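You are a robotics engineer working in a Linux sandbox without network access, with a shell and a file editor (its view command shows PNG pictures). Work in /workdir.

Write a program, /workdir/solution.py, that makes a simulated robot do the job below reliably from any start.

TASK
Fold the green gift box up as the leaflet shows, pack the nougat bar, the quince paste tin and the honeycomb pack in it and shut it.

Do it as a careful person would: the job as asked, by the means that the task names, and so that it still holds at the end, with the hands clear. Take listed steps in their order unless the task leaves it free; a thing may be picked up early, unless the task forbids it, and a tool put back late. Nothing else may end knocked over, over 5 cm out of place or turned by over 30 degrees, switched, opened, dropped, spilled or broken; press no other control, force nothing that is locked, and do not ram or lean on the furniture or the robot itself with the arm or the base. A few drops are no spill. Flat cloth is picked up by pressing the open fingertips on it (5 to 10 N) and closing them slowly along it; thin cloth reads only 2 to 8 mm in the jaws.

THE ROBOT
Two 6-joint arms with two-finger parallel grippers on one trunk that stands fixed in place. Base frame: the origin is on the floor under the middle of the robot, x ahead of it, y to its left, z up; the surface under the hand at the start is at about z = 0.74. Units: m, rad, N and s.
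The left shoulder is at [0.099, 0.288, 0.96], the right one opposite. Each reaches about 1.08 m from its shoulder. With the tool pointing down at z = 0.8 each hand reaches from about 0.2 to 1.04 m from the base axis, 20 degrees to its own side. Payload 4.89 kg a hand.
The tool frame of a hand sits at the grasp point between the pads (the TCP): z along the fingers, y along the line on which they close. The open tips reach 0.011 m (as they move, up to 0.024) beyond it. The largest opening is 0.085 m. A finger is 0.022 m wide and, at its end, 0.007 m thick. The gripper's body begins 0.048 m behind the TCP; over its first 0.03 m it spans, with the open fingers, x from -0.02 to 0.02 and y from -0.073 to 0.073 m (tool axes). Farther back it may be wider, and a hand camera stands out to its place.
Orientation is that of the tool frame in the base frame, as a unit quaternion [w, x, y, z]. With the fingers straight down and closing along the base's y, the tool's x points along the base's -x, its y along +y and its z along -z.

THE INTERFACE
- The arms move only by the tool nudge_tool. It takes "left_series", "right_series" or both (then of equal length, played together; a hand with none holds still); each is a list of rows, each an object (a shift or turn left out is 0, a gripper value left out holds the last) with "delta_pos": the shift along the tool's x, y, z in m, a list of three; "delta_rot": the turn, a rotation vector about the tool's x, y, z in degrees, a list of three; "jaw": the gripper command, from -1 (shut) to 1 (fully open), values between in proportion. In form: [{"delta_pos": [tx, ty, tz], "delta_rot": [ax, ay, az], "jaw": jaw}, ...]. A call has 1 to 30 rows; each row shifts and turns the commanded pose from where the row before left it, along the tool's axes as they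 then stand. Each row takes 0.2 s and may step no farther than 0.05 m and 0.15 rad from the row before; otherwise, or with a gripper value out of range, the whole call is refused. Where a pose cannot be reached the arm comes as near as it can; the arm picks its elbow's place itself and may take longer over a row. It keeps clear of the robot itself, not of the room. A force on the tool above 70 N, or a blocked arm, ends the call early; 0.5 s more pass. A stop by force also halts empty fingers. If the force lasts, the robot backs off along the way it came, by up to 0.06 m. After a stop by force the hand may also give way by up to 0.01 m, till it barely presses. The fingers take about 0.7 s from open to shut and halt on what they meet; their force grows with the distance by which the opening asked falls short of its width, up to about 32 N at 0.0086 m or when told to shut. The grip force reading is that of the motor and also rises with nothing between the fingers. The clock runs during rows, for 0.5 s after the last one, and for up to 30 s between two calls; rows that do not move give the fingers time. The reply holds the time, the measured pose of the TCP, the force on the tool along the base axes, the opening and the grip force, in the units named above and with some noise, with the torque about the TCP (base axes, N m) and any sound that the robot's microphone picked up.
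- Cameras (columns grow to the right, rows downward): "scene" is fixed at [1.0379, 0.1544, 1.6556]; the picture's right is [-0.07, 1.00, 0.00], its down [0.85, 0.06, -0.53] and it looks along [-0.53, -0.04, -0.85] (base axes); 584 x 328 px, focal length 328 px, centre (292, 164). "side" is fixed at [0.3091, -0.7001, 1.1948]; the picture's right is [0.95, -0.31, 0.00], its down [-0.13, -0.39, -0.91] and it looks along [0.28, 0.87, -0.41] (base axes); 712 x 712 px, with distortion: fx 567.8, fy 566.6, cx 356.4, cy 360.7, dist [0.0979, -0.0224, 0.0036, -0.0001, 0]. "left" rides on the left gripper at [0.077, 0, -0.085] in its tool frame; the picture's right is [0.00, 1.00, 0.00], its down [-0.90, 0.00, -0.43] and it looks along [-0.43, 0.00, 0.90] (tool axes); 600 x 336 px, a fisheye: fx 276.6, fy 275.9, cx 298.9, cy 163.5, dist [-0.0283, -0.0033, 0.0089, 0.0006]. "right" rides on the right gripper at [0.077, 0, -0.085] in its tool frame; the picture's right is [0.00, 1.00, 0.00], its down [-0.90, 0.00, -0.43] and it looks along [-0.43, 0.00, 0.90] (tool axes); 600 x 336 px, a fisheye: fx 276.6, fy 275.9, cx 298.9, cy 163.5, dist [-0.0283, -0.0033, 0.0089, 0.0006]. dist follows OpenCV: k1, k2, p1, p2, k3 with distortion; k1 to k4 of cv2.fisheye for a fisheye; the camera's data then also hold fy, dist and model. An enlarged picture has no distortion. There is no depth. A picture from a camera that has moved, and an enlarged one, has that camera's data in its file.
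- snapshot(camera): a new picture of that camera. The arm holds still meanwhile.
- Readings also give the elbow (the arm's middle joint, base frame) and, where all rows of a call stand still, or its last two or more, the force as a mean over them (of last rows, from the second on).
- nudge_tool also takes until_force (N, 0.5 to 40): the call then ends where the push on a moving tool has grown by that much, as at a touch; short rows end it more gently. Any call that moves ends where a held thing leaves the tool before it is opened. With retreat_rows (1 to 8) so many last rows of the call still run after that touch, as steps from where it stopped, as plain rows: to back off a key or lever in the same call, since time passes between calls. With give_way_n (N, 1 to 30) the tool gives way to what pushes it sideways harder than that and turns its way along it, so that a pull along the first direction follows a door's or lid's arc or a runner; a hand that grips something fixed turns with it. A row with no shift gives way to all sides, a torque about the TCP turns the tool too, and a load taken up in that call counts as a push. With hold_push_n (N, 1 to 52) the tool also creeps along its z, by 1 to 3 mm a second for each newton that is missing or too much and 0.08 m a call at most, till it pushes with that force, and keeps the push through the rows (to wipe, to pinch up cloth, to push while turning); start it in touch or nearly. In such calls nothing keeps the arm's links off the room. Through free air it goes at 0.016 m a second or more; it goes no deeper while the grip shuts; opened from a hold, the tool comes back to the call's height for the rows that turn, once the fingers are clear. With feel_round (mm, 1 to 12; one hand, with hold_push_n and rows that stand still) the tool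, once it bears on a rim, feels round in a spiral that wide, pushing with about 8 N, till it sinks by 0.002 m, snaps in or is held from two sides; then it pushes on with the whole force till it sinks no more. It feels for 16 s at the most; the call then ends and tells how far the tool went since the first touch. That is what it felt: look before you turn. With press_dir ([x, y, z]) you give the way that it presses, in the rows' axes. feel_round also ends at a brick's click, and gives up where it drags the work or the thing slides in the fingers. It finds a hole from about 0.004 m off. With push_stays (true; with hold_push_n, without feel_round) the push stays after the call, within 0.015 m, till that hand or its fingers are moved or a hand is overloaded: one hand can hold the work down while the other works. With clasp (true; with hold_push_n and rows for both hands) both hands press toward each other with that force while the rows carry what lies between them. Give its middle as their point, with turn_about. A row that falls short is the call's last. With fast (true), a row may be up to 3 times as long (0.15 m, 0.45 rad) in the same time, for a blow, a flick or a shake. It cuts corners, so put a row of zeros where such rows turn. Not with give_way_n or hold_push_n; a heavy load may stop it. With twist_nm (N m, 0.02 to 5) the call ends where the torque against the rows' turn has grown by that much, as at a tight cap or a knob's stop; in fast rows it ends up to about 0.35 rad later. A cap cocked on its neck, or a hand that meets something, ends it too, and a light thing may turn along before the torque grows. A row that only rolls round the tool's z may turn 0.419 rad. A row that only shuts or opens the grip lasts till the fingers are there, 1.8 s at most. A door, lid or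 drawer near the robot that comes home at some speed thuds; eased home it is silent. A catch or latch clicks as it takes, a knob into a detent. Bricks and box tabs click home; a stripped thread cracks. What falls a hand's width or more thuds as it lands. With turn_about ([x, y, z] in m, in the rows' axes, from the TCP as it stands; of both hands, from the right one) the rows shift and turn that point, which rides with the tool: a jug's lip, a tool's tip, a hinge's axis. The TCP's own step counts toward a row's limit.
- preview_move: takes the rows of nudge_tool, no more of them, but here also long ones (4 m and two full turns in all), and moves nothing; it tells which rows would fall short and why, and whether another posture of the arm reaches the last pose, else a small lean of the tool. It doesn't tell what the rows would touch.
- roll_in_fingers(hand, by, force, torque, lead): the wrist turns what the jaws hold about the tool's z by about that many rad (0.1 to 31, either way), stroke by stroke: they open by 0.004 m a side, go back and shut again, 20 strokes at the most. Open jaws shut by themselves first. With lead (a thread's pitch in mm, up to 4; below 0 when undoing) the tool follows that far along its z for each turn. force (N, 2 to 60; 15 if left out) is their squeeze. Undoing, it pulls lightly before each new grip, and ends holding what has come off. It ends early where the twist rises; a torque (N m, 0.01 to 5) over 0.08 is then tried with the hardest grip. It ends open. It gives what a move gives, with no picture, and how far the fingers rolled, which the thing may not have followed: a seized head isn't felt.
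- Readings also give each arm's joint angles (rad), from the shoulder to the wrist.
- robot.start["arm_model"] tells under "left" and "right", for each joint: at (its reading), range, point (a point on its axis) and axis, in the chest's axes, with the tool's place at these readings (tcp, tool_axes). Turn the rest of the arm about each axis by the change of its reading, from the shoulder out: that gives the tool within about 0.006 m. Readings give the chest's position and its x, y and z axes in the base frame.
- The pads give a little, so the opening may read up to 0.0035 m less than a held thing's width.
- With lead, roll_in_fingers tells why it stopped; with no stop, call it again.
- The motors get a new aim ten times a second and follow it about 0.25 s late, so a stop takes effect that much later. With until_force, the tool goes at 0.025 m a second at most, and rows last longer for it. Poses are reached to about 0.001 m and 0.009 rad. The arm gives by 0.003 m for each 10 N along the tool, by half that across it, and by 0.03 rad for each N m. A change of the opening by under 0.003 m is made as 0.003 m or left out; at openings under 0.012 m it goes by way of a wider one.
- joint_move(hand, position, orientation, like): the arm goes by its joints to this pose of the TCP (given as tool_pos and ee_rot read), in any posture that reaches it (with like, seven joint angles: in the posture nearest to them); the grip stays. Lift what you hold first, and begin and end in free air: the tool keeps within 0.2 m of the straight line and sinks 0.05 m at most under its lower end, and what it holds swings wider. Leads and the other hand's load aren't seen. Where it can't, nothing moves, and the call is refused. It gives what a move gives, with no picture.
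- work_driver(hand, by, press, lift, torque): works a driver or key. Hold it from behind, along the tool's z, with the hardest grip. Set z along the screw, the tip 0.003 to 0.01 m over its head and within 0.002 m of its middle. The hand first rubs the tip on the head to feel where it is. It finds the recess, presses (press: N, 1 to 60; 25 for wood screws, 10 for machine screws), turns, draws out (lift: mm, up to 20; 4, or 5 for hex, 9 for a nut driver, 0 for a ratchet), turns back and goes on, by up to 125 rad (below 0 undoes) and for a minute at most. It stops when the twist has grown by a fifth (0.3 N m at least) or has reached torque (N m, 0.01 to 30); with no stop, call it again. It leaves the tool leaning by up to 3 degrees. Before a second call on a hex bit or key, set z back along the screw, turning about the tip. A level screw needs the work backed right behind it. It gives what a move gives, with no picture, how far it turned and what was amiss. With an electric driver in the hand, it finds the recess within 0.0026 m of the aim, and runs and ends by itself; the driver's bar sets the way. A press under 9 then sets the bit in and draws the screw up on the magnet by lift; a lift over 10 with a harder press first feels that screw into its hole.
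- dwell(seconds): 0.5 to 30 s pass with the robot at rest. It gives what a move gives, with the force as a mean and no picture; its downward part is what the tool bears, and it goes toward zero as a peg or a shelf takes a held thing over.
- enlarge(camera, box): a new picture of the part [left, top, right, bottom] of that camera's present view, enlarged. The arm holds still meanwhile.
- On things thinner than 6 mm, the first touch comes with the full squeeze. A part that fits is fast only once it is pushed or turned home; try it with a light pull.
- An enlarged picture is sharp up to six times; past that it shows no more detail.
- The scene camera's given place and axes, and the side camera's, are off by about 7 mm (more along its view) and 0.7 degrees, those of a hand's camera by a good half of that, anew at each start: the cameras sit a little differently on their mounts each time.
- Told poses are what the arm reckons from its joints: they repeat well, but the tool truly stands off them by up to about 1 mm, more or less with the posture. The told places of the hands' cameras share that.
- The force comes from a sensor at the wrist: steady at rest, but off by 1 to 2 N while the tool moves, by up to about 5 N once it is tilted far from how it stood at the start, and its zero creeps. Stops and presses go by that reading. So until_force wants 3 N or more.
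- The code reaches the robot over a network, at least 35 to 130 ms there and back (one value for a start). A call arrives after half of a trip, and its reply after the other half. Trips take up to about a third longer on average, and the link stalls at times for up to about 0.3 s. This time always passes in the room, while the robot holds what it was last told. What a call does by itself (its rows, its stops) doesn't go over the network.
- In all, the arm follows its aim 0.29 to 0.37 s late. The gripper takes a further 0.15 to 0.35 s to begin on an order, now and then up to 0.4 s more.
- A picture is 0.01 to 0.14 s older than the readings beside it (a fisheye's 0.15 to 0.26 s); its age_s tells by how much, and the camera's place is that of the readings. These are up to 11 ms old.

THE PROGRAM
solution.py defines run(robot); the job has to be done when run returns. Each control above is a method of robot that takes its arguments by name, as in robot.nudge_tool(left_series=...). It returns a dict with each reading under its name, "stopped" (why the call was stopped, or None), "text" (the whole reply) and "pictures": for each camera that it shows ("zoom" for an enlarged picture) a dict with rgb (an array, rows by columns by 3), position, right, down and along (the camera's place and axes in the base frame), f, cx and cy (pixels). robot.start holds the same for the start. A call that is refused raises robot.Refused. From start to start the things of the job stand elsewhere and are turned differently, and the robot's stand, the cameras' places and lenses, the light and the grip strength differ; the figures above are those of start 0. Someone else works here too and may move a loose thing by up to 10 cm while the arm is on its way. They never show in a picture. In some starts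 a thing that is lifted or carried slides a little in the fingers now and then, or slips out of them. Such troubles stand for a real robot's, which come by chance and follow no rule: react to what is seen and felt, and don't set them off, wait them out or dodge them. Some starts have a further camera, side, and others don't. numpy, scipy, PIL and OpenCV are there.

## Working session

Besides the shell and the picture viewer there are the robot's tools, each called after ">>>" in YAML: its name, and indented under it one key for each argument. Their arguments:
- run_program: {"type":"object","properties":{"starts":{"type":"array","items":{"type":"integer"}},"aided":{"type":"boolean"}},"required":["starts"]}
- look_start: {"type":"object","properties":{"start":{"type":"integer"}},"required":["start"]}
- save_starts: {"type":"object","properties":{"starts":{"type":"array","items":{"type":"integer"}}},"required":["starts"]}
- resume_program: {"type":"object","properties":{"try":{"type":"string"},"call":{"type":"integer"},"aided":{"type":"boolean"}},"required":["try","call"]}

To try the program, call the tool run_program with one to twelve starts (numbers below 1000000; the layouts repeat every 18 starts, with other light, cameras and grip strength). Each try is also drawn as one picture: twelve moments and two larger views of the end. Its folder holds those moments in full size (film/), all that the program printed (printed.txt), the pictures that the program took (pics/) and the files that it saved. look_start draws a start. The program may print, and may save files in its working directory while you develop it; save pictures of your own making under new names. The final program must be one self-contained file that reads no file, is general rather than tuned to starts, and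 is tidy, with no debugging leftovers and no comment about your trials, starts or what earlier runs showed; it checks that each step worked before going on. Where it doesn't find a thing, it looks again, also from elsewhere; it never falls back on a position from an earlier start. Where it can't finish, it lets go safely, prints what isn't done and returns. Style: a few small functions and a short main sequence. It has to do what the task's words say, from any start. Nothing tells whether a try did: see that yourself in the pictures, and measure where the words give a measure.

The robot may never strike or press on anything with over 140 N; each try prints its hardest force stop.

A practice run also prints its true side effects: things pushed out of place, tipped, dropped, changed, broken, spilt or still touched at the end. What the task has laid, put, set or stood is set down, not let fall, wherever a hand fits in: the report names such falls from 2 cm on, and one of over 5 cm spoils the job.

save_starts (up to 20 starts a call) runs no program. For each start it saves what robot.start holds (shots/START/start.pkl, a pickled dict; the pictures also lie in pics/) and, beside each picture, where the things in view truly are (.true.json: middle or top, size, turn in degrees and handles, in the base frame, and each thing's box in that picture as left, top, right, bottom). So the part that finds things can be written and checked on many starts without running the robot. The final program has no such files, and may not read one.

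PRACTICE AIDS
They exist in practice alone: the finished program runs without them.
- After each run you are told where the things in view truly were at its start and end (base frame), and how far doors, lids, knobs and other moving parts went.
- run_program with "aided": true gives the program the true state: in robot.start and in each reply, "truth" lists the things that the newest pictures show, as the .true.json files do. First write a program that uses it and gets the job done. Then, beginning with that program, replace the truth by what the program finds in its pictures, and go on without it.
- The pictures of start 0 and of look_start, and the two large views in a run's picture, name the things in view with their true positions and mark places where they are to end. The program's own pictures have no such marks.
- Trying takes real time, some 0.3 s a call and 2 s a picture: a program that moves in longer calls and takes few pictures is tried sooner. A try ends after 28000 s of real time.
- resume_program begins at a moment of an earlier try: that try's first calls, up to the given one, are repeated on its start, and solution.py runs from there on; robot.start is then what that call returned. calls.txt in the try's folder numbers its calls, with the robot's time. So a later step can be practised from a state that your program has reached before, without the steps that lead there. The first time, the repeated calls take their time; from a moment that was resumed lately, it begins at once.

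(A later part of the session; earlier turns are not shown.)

View /workdir/pics/rep.png

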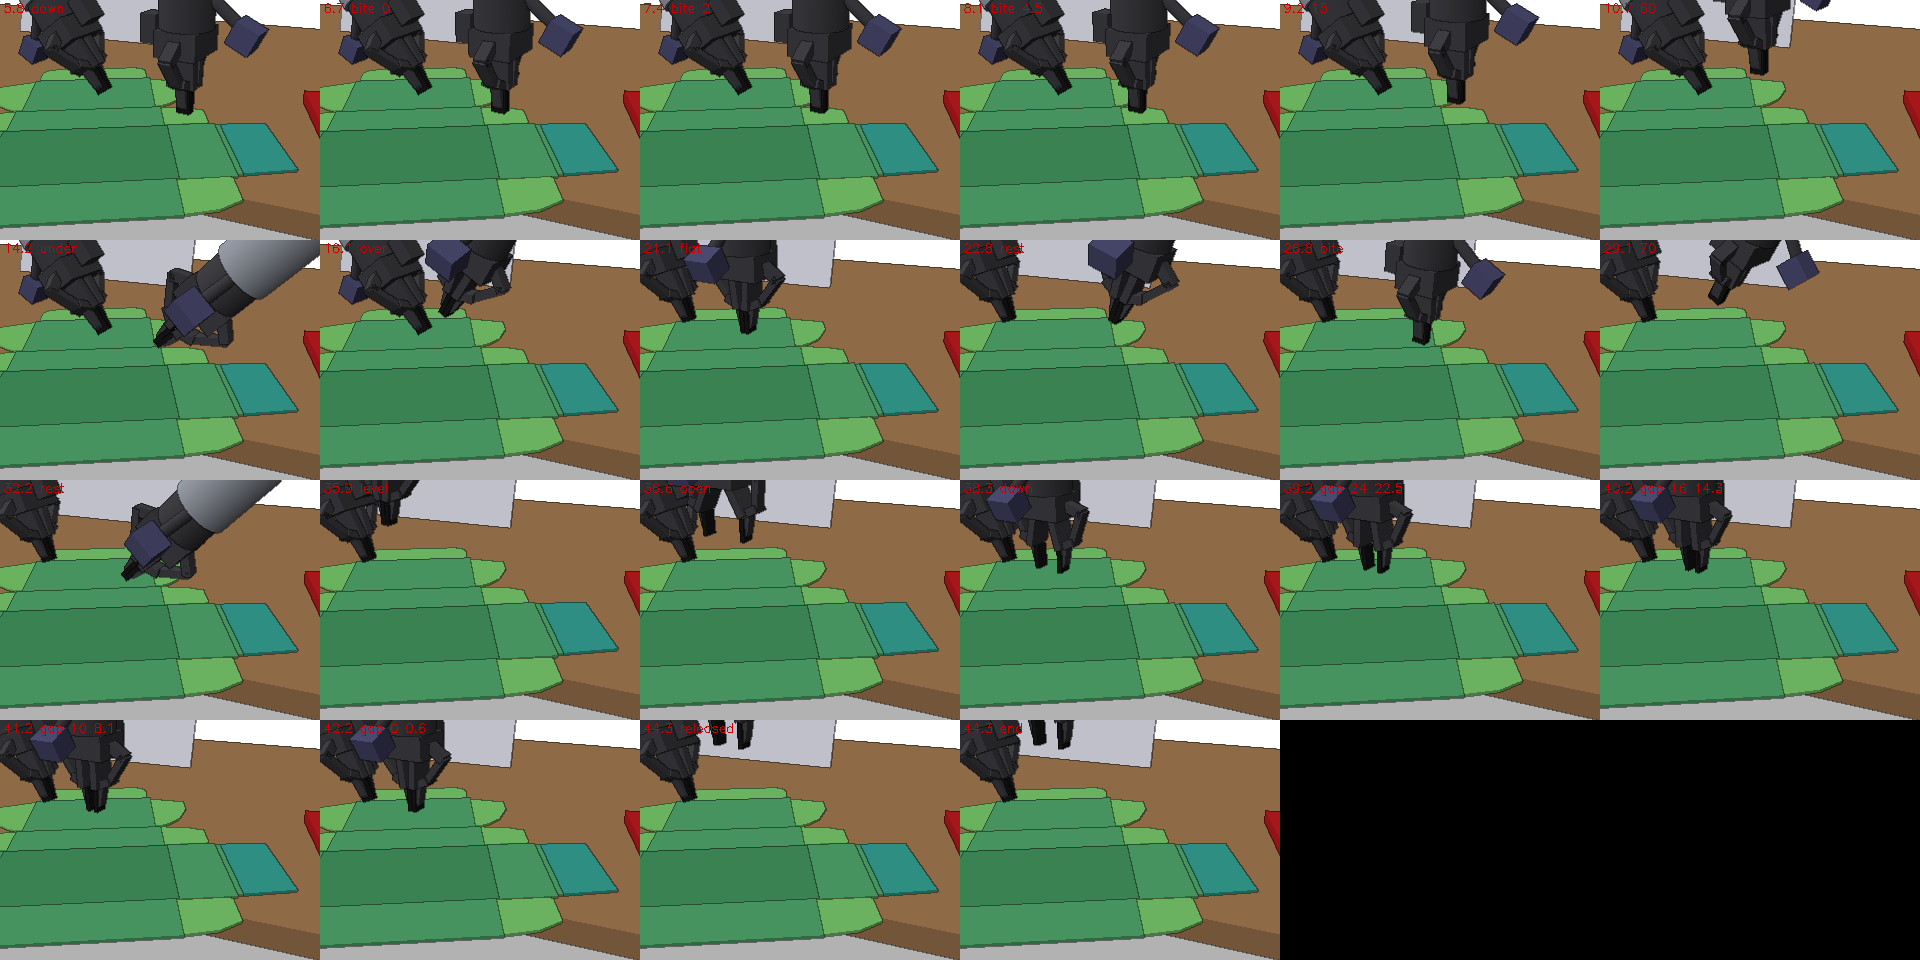

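```bash
cd /workdir; ls; ls dev dev/src dev/rep runs; wc -l dev/*.py dev/src/*.py dev/rep/*.py; nproc; free -g
```

```text
__pycache__
dev
pics
runs
shots
solution.py
start0
dev:
cam.py
dbg.py
e1.py
e2.py
e3.py
e4.py
e5.py
last.sh
lib.py
mk.sh
rep
sheet.py
sim.py
src

dev/rep:
h.py
t1.py
t2.py
t3.py

dev/src:
a_motion.py
c_fold.py

runs:
002_start0
003_start0
004_start0
005_start0
006_start0
007_start0
007_start11
   20 dev/cam.py
   18 dev/dbg.py
   19 dev/e1.py
   22 dev/e2.py
   19 dev/e3.py
   58 dev/e4.py
   73 dev/e5.py
   83 dev/lib.py
   13 dev/sheet.py
  267 dev/sim.py
  167 dev/src/a_motion.py
  139 dev/src/c_fold.py
   20 dev/rep/h.py
   12 dev/rep/t1.py
   15 dev/rep/t2.py
    8 dev/rep/t3.py
  953 total
2
               total        used        free      shared  buff/cache   available
Mem:               3           0           3           0           0           3
Swap:              0           0           0
```

```bash
cd /workdir; cat dev/src/a_motion.py; cat dev/src/c_fold.py
```

```text
import re
from collections import namedtuple

import cv2
import numpy as np
from scipy.optimize import least_squares
from scipy.spatial.transform import Rotation

LEFT, RIGHT = 1, -1                       # a hand, and the sign of y on its side
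NAME = {LEFT: "left", RIGHT: "right"}
DOWN = np.diag([-1.0, 1.0, -1.0])         # fingers down, closing along y
TIP = 23.3                                # shut fingertips beyond the TCP
FULL = 85.0                               # largest opening
GIVE_ALONG, GIVE_ACROSS = 0.37, 0.18      # the arm's give in mm per newton

Pose = namedtuple("Pose", "tip axes gap")


class Trouble(Exception):
    """A step has not worked and cannot be put right."""


def sin(degrees):
    return np.sin(np.radians(degrees))


def cos(degrees):
    return np.cos(np.radians(degrees))


def turn(x=0.0, y=0.0, z=0.0):
    """The matrix of a rotation vector given in degrees."""
    return Rotation.from_rotvec([x, y, z], degrees=True).as_matrix()


def wrap(degrees, period=360.0):
    return (degrees + period / 2) % period - period / 2


class Frame:
    """A place and heading on the table, with z up from its top."""

    def __init__(self, x, y, z, yaw=0.0):
        self.origin = np.array([x, y, z], float)
        self.yaw = yaw
        self.axes = turn(z=yaw)

    def world(self, points):
        return self.origin + np.asarray(points, float) @ self.axes.T

    def local(self, points):
        return (np.asarray(points, float) - self.origin) @ self.axes

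    def moved(self, x=0.0, y=0.0, yaw=0.0):
        return Frame(*self.world([x, y, 0]), self.yaw + yaw)

    def pose(self, x, y, z, lean=(0, 0), spin=0, gap=0, finger=0):
        """Fingertips at x, y, z; the hand spun about the upright, then leant toward +x and +y.

        With finger +1 or -1 the point is the tip of the finger on that side of the tool's y.
        """
        axes = self.axes @ turn(-lean[1], lean[0]) @ turn(z=spin) @ DOWN
        reach = np.sqrt(57.5 ** 2 - (gap / 2 - 5.65) ** 2) - 34
        return Pose(self.world([x, y, z]) - axes @ [0, finger * (gap / 2 + 2.5), reach - TIP], axes, gap)


def shifted(pose, by):
    return pose._replace(tip=pose.tip + by)


def raised(pose, height):
    return shifted(pose, np.array([0, 0, height]))


def backed(pose, distance):
    return shifted(pose, -distance * pose.axes[:, 2])


class Arms:
    """Moves both hands through lists of poses and keeps the newest readings."""

    def __init__(self, robot):
        self.robot = robot
        self.reply = robot.start
        self.heard = ""
        self.aim = {hand: self.pose(hand)._replace(gap=FULL) for hand in NAME}

    def read(self, hand, what):
        return np.array(self.reply[f"{NAME[hand]}_{what}"], float)

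    def pose(self, hand):
        axes = Rotation.from_quat(np.roll(self.read(hand, "ee_rot"), -1)).as_matrix()
        tip = 1000 * self.read(hand, "tool_pos") + TIP * axes[:, 2]
        return Pose(tip, axes, 1000 * float(self.read(hand, "width")))

    def force(self, hand):
        return self.read(hand, "mean force" if f"{NAME[hand]}_mean force" in self.reply else "force")

    def call(self, control, **arguments):
        self.reply = getattr(self.robot, control)(**arguments)
        self.heard += self.reply["text"]
        return self.reply

    def wait(self, seconds=0.5):
        self.call("dwell", seconds=seconds)

    def move(self, paths, step=45.0, **options):
        """Plays {hand: poses}, pose by pose together, at `step` mm a row; True if nothing stopped it."""
        tracks = {hand: [self.aim[hand]] for hand in paths}
        for index in range(max(map(len, paths.values()))):
            goals = {hand: path[min(index, len(path) - 1)] for hand, path in paths.items()}
            count = max(rows_needed(tracks[hand][-1], goals[hand], step) for hand in paths)
            for hand, goal in goals.items():
                start = tracks[hand][-1]
                tracks[hand] += [between(start, goal, k / count) for k in range(1, count + 1)]
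        for first in range(0, len(next(iter(tracks.values()))) - 1, 30):
            parts = {hand: track[first:first + 31] for hand, track in tracks.items()}
            series = {NAME[hand] + "_series": list(map(row, part, part[1:])) for hand, part in parts.items()}
            stopped = self.call("nudge_tool", **series, **options)["stopped"]
            for hand, part in parts.items():
                self.aim[hand] = nearest_on(part, self.pose(hand)) if stopped else part[-1]
            if stopped:
                return False
        return True

    def go(self, paths, step=45.0):
        """As move, for a way on which nothing should stop the hands."""
        if not self.move(paths, step):
            raise Trouble(f"a move was stopped: {self.reply['stopped']}")


def centre(pose):
    return pose.tip - TIP * pose.axes[:, 2]


def turn_between(a, b):
    return Rotation.from_matrix(a.axes.T @ b.axes).as_rotvec(degrees=True)


def between(a, b, share):
    return Pose(a.tip + share * (b.tip - a.tip), a.axes @ turn(*share * turn_between(a, b)),
                a.gap + share * (b.gap - a.gap))


def rows_needed(a, b, step):
    return int(np.ceil(max(1, np.linalg.norm(b.tip - a.tip) / step, np.linalg.norm(turn_between(a, b)) / 8.4)))


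def row(a, b):
    return {"delta_pos": (a.axes.T @ (centre(b) - centre(a)) / 1000).tolist(),
            "delta_rot": turn_between(a, b).tolist(),
            "jaw": float(np.clip(2 * b.gap / FULL - 1, -1, 1))}


def nearest_on(track, pose):
    """The pose of a track at which a stopped hand stands."""
    fine = [between(a, b, share) for a, b in zip(track, track[1:]) for share in np.linspace(0, 1, 21)]
    return min(fine, key=lambda p: np.linalg.norm(p.tip - pose.tip) + np.linalg.norm(turn_between(p, pose)))


def pressing(pose, newtons):
    """The aim at which fingertips that touch at `pose` press straight down with that force."""
    along = pose.axes[:, 2]
    load = np.array([0, 0, -newtons])
    return shifted(pose, GIVE_ACROSS * load + (GIVE_ALONG - GIVE_ACROSS) * along * (along @ load))


CARD, WALL = 3.0, 65.0
HALF_X, HALF_Y = 66.5, 108.3
EAR_Y, FLAP_Y = 105.0, 243.0
PAD = 10.8                                # half the width of a finger


def hold(arms, hand, box, x, y, lean=(0, 0), spin=0, above=110, force=22, others=None):
    """Pins the card to the table with one hand; gives the pose at which it touches."""
    touch = box.pose(x, y, CARD + 6 * sin(np.hypot(*lean)), lean, spin)
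    arms.go({hand: [raised(touch, above), raised(touch, 10)], **(others or {})})
    arms.go({hand: [touch, pressing(touch, force)]}, step=8)
    return touch


def drag(arms, hand, box, touch, by):
    """Slides the held box along its x; gives its new frame and the new touching pose."""
    touch = shifted(touch, by * box.axes[:, 0])
    arms.go({hand: [pressing(touch, 12)]}, step=12)
    arms.go({hand: [pressing(touch, 20)]})
    return box.moved(by), touch


def swing(hinge, angle, radius, behind, sense):
    """Distance and height of a point `behind` a flap that points along `sense` when flat."""
    return (hinge + sense * (radius * cos(angle) + behind * sin(angle)),
            CARD / 2 + radius * sin(angle) - behind * cos(angle))


def behind_flap(box, hinge, length, angle, lean, y, out=0.0):
    """The right hand's fingers, leaning toward the robot, behind the edge of a flap that points that way."""
    edge = np.array(swing(hinge, angle, length + out, CARD / 2, -1))
    slope = max(angle, 90 - lean)
    x, z = edge - 14 * np.array([-cos(slope), sin(slope)]) - np.interp(angle, [40, 70], [10, 7]) * np.array([cos(lean), sin(lean)])
    return box.pose(x, y, z, (-lean, 0), 90)


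def start_back_crease(arms, box):
    """With the back wall pinned, lifts all that lies before it by the overhanging front edge."""
    def pusher(angle, out=0):
        return behind_flap(box, HALF_X, 2 * HALF_X + WALL, angle, 34, -55, out)

    touch = hold(arms, LEFT, box, 92, 30, (12, 15), others={RIGHT: [raised(pusher(0, 18), 110), pusher(-2, 18)]})
    arms.go({RIGHT: [pusher(-2)]}, step=20)
    dbg('under')
    arms.go({RIGHT: [pusher(a) for a in (0, 8, 20, 32, 44, 56, 68)]}, step=30)
    dbg('lifted')
    arms.go({RIGHT: [pusher(a) for a in (56, 44, 32, 22)]})
    dbg('lowered')
    arms.go({LEFT: [raised(touch, 15), box.pose(45, 45, 55, (-5, 14), -40), box.pose(-12, 60, 68, (-33, 12), -90)]})
    touch = box.pose(-22, 60, CARD + 5, (-33, 12), -90)
    arms.go({LEFT: [raised(touch, 25), raised(touch, 8)], RIGHT: [pusher(6, 2), pusher(-2, 6)]}, step=25)
    arms.go({LEFT: [touch, pressing(touch, 20)]}, step=8)
    dbg('held')
    arms.go({RIGHT: [pusher(-2, 18), raised(pusher(0, 18), 60), box.pose(-60, -230, 120, (-10, -30), 45)]})


def raise_back_wall(arms, box):
    def pusher(angle, y=-73):
        x, z = swing(HALF_X, angle, 212, np.interp(angle, [0, 90, 130, 170], [36, 12, 12, 6]), 1)
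        return box.pose(x, y, max(z, 12), (0, -np.interp(angle, [30, 90], [52, 42])))

    arms.go({RIGHT: [box.pose(200, -240, 100, (0, -45)), pusher(12, -150), pusher(12)]})
    dbg('under')
    arms.go({RIGHT: [pusher(a) for a in range(20, 121, 10)] + [pusher(126)]}, step=40)
    dbg('126')
    arms.go({RIGHT: [pusher(a) for a in range(110, 49, -10)] + [pusher(45, -130)]})
    dbg('released')


def raise_front_wall(arms, box, most=122):
    def pusher(angle, out=0):
        return behind_flap(box, -HALF_X, WALL, angle, np.interp(angle, [80, 170], [34, 6]), -55, out)

    arms.go({LEFT: [raised(arms.aim[LEFT], 20)], RIGHT: [box.pose(100, -260, 150, (0, -20), 30)]})
    touch = hold(arms, LEFT, box, 10, 60, (0, 15), above=20, force=26, others={RIGHT: [box.pose(-110, -200, 100, (-30, -10), 90), raised(pusher(0, 18), 50)]})
    arms.go({RIGHT: [pusher(-5, 18), pusher(-5)]}, step=30)
    dbg('under')
    arms.go({RIGHT: [pusher(a) for a in np.linspace(0, most, 13)]}, step=14)
    dbg('170')
    arms.go({RIGHT: [pusher(a) for a in np.linspace(most, 50, 5)] + [pusher(45, 35)]}, step=25)
    dbg('released')


def fold_ear(arms, box, side, end):
    """The hand of that side pushes the ear at that end round, well past square."""
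    def at(x, y, lean_x, lean_y, z=9):
        return box.pose(end * x, side * y, z, (end * lean_x, side * lean_y))

    arms.go({side: [at(80, 250, 5, 40, 90), at(116, 215, 10, 40, 14), at(116, 146, 10, 40)]})
    arms.go({side: [at(*p) for p in ((80, 146, 10, 40), (58, 150, 5, 36), (38, 142, 0, 26), (24, 122, -3, 16), (20, 98, -3, 8), (28, 76, -3, 4), (43, 64, -3, 0))]}, step=14)
    dbg('ear')
    arms.go({side: [at(28, 76, -3, 4), at(12, 100, -3, 8), at(10, 135, 0, 20, 20), at(10, 170, 0, 30, 90)]}, step=25)
    dbg('released')


def push_wall_up(arms, box, side, end):
    def at(x, z):
        return box.pose(end * x, side * 85, z, (end * 25, side * 35))

    arms.go({side: [box.pose(end * 120, side * 200, 60, (end * 25, side * 35)), at(135, 30)]})
    arms.go({side: [at(100, 40), at(80, 45)]}, step=14)
    dbg('up')
    arms.go({side: [at(125, 35), box.pose(end * 120, side * 200, 60, (end * 25, side * 35))]})
    dbg('released')


def raise_side_wall(arms, box, side):
    def pusher(angle, x=-50):
        y, z = swing(HALF_Y, angle, 50, np.interp(angle, [0, 45, 90], [30, 20, 12.5]), 1)
        return box.pose(x, side * y, z, (-42, 0), -90 * side)

    arms.go({side: [box.pose(-60, side * 220, 110, (-20, side * 20), -45 * side), box.pose(-100, side * 165, 30, (-42, 0), -90 * side), pusher(0, -95), pusher(0, -56)]})
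    dbg('under')
    arms.go({side: [pusher(a, -56 + a / 12) for a in range(10, 91, 10)]}, step=12)
    dbg('up')
    arms.go({side: [pusher(a) for a in (70, 50, 35)] + [pusher(30, -95), raised(pusher(30, -110), 80)]}, step=25)
    dbg('released')


def roll_side_wall(arms, box, side):
    def at(y, z, lean, gap=0):
        return box.pose(-4, side * y, z, (0, side * lean), 0, gap, -side if gap else 0)

    arms.go({side: [at(270, 100, 35), at(250, 20, 45), at(222, 25, 45)]})
    arms.go({side: [at(*p) for p in ((205, 62, 45), (180, 88, 45), (150, 104, 42), (118, 112, 38))]}, step=20)
    dbg('upright')
    arms.go({side: [at(*p) for p in ((92, 114, 32), (73, 103, 22), (62, 86, 10), (58, 68, 0))]}, step=12)
    dbg('level')
    arms.go({side: [at(56, 62, 0, 56)]})
    dbg('open')
    arms.go({side: [at(58, 40, 0, 54), at(66, 20, 0, 46), at(76, 10, 0, 36)]}, step=10)
    dbg('down')
    shut = box.pose(-4, side * 104.9, 10)
    arms.go({side: [shut._replace(gap=12), shut, shut, shut]}, step=4)
    dbg('shut')
    arms.go({side: [shut._replace(gap=40)] * 3 + [raised(shut._replace(gap=40), 100)]})
    dbg('released')
```

```bash
cd /workdir; cat dev/dbg.py dev/e5.py; cat dev/rep/h.py dev/rep/t3.py; cat dev/mk.sh dev/last.sh
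```

```text
np.set_printoptions(precision=1, suppress=True, linewidth=200)
XE=[350,490,410,430,460,390,540,410,400,400,510,510,530,550,490,450,400,390]
ARMS=[]
def things(arms): return {t['name'].replace('green gift box ','').replace('green gift box','box'):t for t in arms.reply.get('truth',[])}
def tbox(arms):
    t=things(arms)['box']; return Frame(t['centre'][0]*1000,t['centre'][1]*1000,740,t['yaw']+90)
def angle_of(arms,n): return things(arms).get(n,{}).get('now',np.nan)
def real_dbg(tag):
    arms=ARMS[0]; T=things(arms); ab=lambda n:''.join(w[0] for w in n.split()).upper() if ' ' in n else n
    snd=re.findall(r'[^.\n]*(?:click|thud|crack|sound|heard)[^.\n]*',arms.heard); arms.heard=''
    print(f"[{arms.reply['t']:.0f}s] {tag} |",' '.join(f"{ab(n)}={t['now']:.0f}" for n,t in sorted(T.items()) if 'now' in t and abs(t['now'])>0.6),'|',*([T['box']['centre'],T['box']['yaw']+90,T['box']['tilt']] if 'box' in T else []),'L',arms.force(LEFT),'R',arms.force(RIGHT),*snd)
def zoom(arms,P,half=170,cam='side'):
    pic=arms.robot.start.get('pictures',{}).get(cam)
    if pic is None: return
    Q=(np.array(P)/1000-pic['position'])@np.column_stack([pic['right'],pic['down'],pic['along']])
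    u,v=pic['cx']+pic['f']*Q[0]/Q[2],pic['cy']+pic['f']*Q[1]/Q[2]; w=pic['f']*half/1000/Q[2]; H,W=pic['rgb'].shape[:2]; hh=w*H/W
    keep=arms.reply
    arms.robot.enlarge(camera=cam,box=[int(max(0,u-w)),int(max(0,v-hh)),int(min(W,u+w)),int(min(H,v+hh))]); arms.call('snapshot',camera='scene')
def place(arms,box,x):
    t=hold(arms,LEFT,box,40,10,force=14,others={RIGHT:[box.pose(-60,-260,200)]})
    box,t=drag(arms,LEFT,box,t,x-box.origin[0]); dbg('placed'); arms.go({LEFT:[raised(t,15)]}); return tbox(arms)
def expA(arms,box,kind):
    def P(angle,out=0): return behind_flap(box,-HALF_X,WALL,angle,np.interp(angle,[80,170],[34,12]),-55,out)
    hold(arms,LEFT,box,22,60,(0,15),above=20,force=26,others={RIGHT:[box.pose(-110,-200,100,(-30,-10),90),raised(P(0,18),50)]})
    arms.go({RIGHT:[P(-5,18),P(-5)]},step=30); now=[0]
    def arc(a,t=0.5):
        arms.go({RIGHT:[P(k) for k in np.linspace(now[0],a,int(abs(a-now[0])/15)+2)[1:]]},step=18); now[0]=a
        if t:
            arms.wait(t); F=box.axes.T@arms.force(RIGHT); dbg(f'cmd {a} Fn {F[0]*sin(a)+F[2]*cos(a):.2f}')
        else: dbg(f'cmd {a}')
    if kind==0:
        arc(120); arc(40)
        r=angle_of(arms,'front wall')
        for d in(0,4,8,14,24,36): arc(round(r+d))
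        arc(35); zoom(arms,box.world([-60,0,30]))
        def I(a):
            x,z=swing(-HALF_X,a,52,-13,-1); return box.pose(x,-60,z,(8,-15))
        arms.go({RIGHT:[P(35,30),raised(P(35,30),70),raised(I(100),45),I(100),I(r+12)]})
        for d in(8,0,-5,-12,-25,12):
            arms.go({RIGHT:[I(r+d)]},step=10); arms.wait(); F=box.axes.T@arms.force(RIGHT); dbg(f'rev {r+d} Fn {F[0]*sin(r+d)+F[2]*cos(r+d):.2f}')
        arms.go({RIGHT:[raised(I(100),45),raised(P(20,30),80),P(15,30),P(15)]}); now[0]=15
        arc(92,0); arc(35,0); arc(145,0); zoom(arms,box.world([-60,0,30])); arc(50,0)
    else:
        arc(92,0); arc(25,0); arc(92,8); arc(25,0)
        for k in range(2): arc(92,0); arc(25,0)
        for a in(110,125,140,155,170):
            arc(a)
            if a==170: zoom(arms,box.world([-60,0,30]))
            arc(a*.4,0)
        arms.wait(3); dbg('end')
def expB(arms,box):
    start_back_crease(arms,box); raise_back_wall(arms,tbox(arms)); raise_front_wall(arms,tbox(arms)); zoom(arms,box.world([0,0,50]),220); dbg('walls')
    fold_ear(arms,tbox(arms),RIGHT,-1); zoom(arms,box.world([0,0,50]),220); dbg('ear')
def expC(arms,box):
    side=RIGHT
    def lifter(angle,bite,hinge=175,length=68):
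        y,z=swing(hinge,angle,length-bite,1.5,1); return box.pose(0,side*(y+PAD),z,spin=90)
    t=hold(arms,LEFT,box,0,-122,(0,35),-90,force=24,others={RIGHT:[raised(lifter(0,-8),100),raised(lifter(0,-8),8)]})
    arms.go({side:[raised(lifter(0,-8),-0.7)]},step=5); dbg('down')
    for b in(0,2,4.5): arms.go({side:[raised(lifter(0,b),-0.7)]},step=5); dbg(f'bite {b}')
    arms.go({side:[lifter(a,4.5) for a in(3,8,15)]},step=8); dbg('15')
    arms.go({side:[lifter(a,4.5) for a in(25,35,45,60)]},step=12); dbg('60')
    def at(y,z,lean,gap=0): return box.pose(-4,side*y,z,(0,side*lean),0,gap,-side if gap else 0)
    arms.go({side:[lifter(58,-25),at(262,40,45),at(250,12,45),at(222,12,45)]}); dbg('under')
    arms.go({side:[at(205,36,45),at(182,48,40),at(165,48,30)]},step=14); dbg('over')
    arms.go({LEFT:[backed(t,15)]}); t=hold(arms,LEFT,box,0,-5,(0,20),-90,force=24,above=15)
    arms.go({side:[at(145,38,15),at(133,24,5),at(130,12,0)]},step=12); dbg('flat'); zoom(arms,box.world([0,-130,30]),130)
    arms.go({side:[at(140,36,5),at(170,55,15),at(215,45,20)]},step=25); dbg('rest')
    def corner(a,bite): y,z=swing(HALF_Y,a,70-bite,1.5,1); return box.pose(0,side*(y+PAD),z+1,(0,side*(8+a/3)),90)
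    arms.go({side:[raised(corner(0,-22),10),corner(0,-10)]}); arms.go({side:[corner(0,4)]},step=5); dbg('bite')
    arms.go({side:[corner(a,4) for a in(4,10,20,35,50,70)]},step=12); dbg('70')
    arms.go({side:[corner(68,-30),at(200,30,45),at(165,12,45)]}); dbg('rest')
    arms.go({side:[at(135,35,42),at(118,50,35),at(116,70,25),at(90,88,15),at(62,86,5),at(58,68,0)]},step=12); dbg('level'); zoom(arms,box.world([0,-130,30]),130)
    arms.go({side:[at(56,62,0,66)]}); dbg('open')
    arms.go({side:[at(58,40,0,62),at(66,20,0,50),at(76,10,0,38)]},step=10); dbg('down')
    shut=box.pose(-4,side*104.9,10)
    for g in(24,16,10,0): arms.go({side:[shut._replace(gap=g)]*2}); dbg(f'gap {g} {arms.pose(side).gap:.1f}')
    arms.go({side:[shut._replace(gap=40)]*3+[raised(shut._replace(gap=40),100)]}); dbg('released'); zoom(arms,box.world([0,-130,30]),130); dbg('end')
def run(robot):
    global dbg
    arms=Arms(robot); ARMS.append(arms)
    if 'dbg' not in globals(): dbg=real_dbg
    box=tbox(arms); x=box.origin[0]
    k=0 if x<470 else 11 if box.origin[1]<-20 and abs(box.yaw+3)<1.5 else 3 if box.origin[1]<0 else 15
    k=getattr(robot,'kind',k); print('kind',k,box.origin,box.yaw)
    try:
        if k==0: arms.go({LEFT:[box.pose(22,60,120)]}); expA(arms,box,0)
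        elif k==15: expA(arms,place(arms,box,XE[15]+94),1)
        elif k==11: expB(arms,place(arms,box,XE[11]+94))
        else: expC(arms,box)
    except Trouble as e: print('TROUBLE',e); dbg('end')
import sys,glob,pickle,time,numpy as np; sys.path.insert(0,'/workdir/dev')
import sim
np.set_printoptions(precision=1,suppress=True,linewidth=200)
G={}
def load(extra=''):
    for f in sorted(glob.glob('/workdir/dev/src/[a-y]_*.py')): exec(compile(open(f).read(),f,'exec'),G)
    return type('M',(),{k:(staticmethod(v) if callable(v) and not isinstance(v,type) else v) for k,v in G.items() if not k.startswith('__')})
def world(xe=.45,off=85,y=0.02,yaw=0,start=0,shots=True,view=None,**kw):
    lay=dict(c=(xe+off/1000,y),yaw=yaw,xe=xe,start=start,goods={'nougat bar':(xe+.25,-.5,20),'quince paste tin':(xe+.1,.5,40),'honeycomb pack':(xe+.25,.5,0)})
    r=sim.Robot(lay,**kw)
    if view: r.view=view
    r.quiet=False
    def dbg(tag,*a):
        if r.quiet: return
        r.status(tag)
        if shots: r.shot(tag)
    G['dbg']=dbg
    return r,G['Arms'](r)
def true_box(r):
    t=r.truth()[0]; return G['Frame'](t['centre'][0]*1000,t['centre'][1]*1000,740,t['yaw']+90)
from h import *
M=load()
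for f in('dbg','e5'): exec(open(f'/workdir/dev/{f}.py').read(),G)
k=int(sys.argv[1]); lay=sim.layout(k); print(lay['c'],lay['yaw']); r=sim.Robot(lay); r.kind=k; r.view=[(-.4,-.25,.2,0,-.1,0,40)]
def dbg(tag): r.status(tag); r.shot(tag)
G['dbg']=dbg
try: G['run'](r)
finally: r.sheet(cols=6)
#!/bin/bash
cd /workdir; cat "$@" > solution.py
#!/bin/bash
d=$(ls -d /workdir/runs/* | tail -1); echo $d; cut -c1-${1:-220} $d/printed.txt
```

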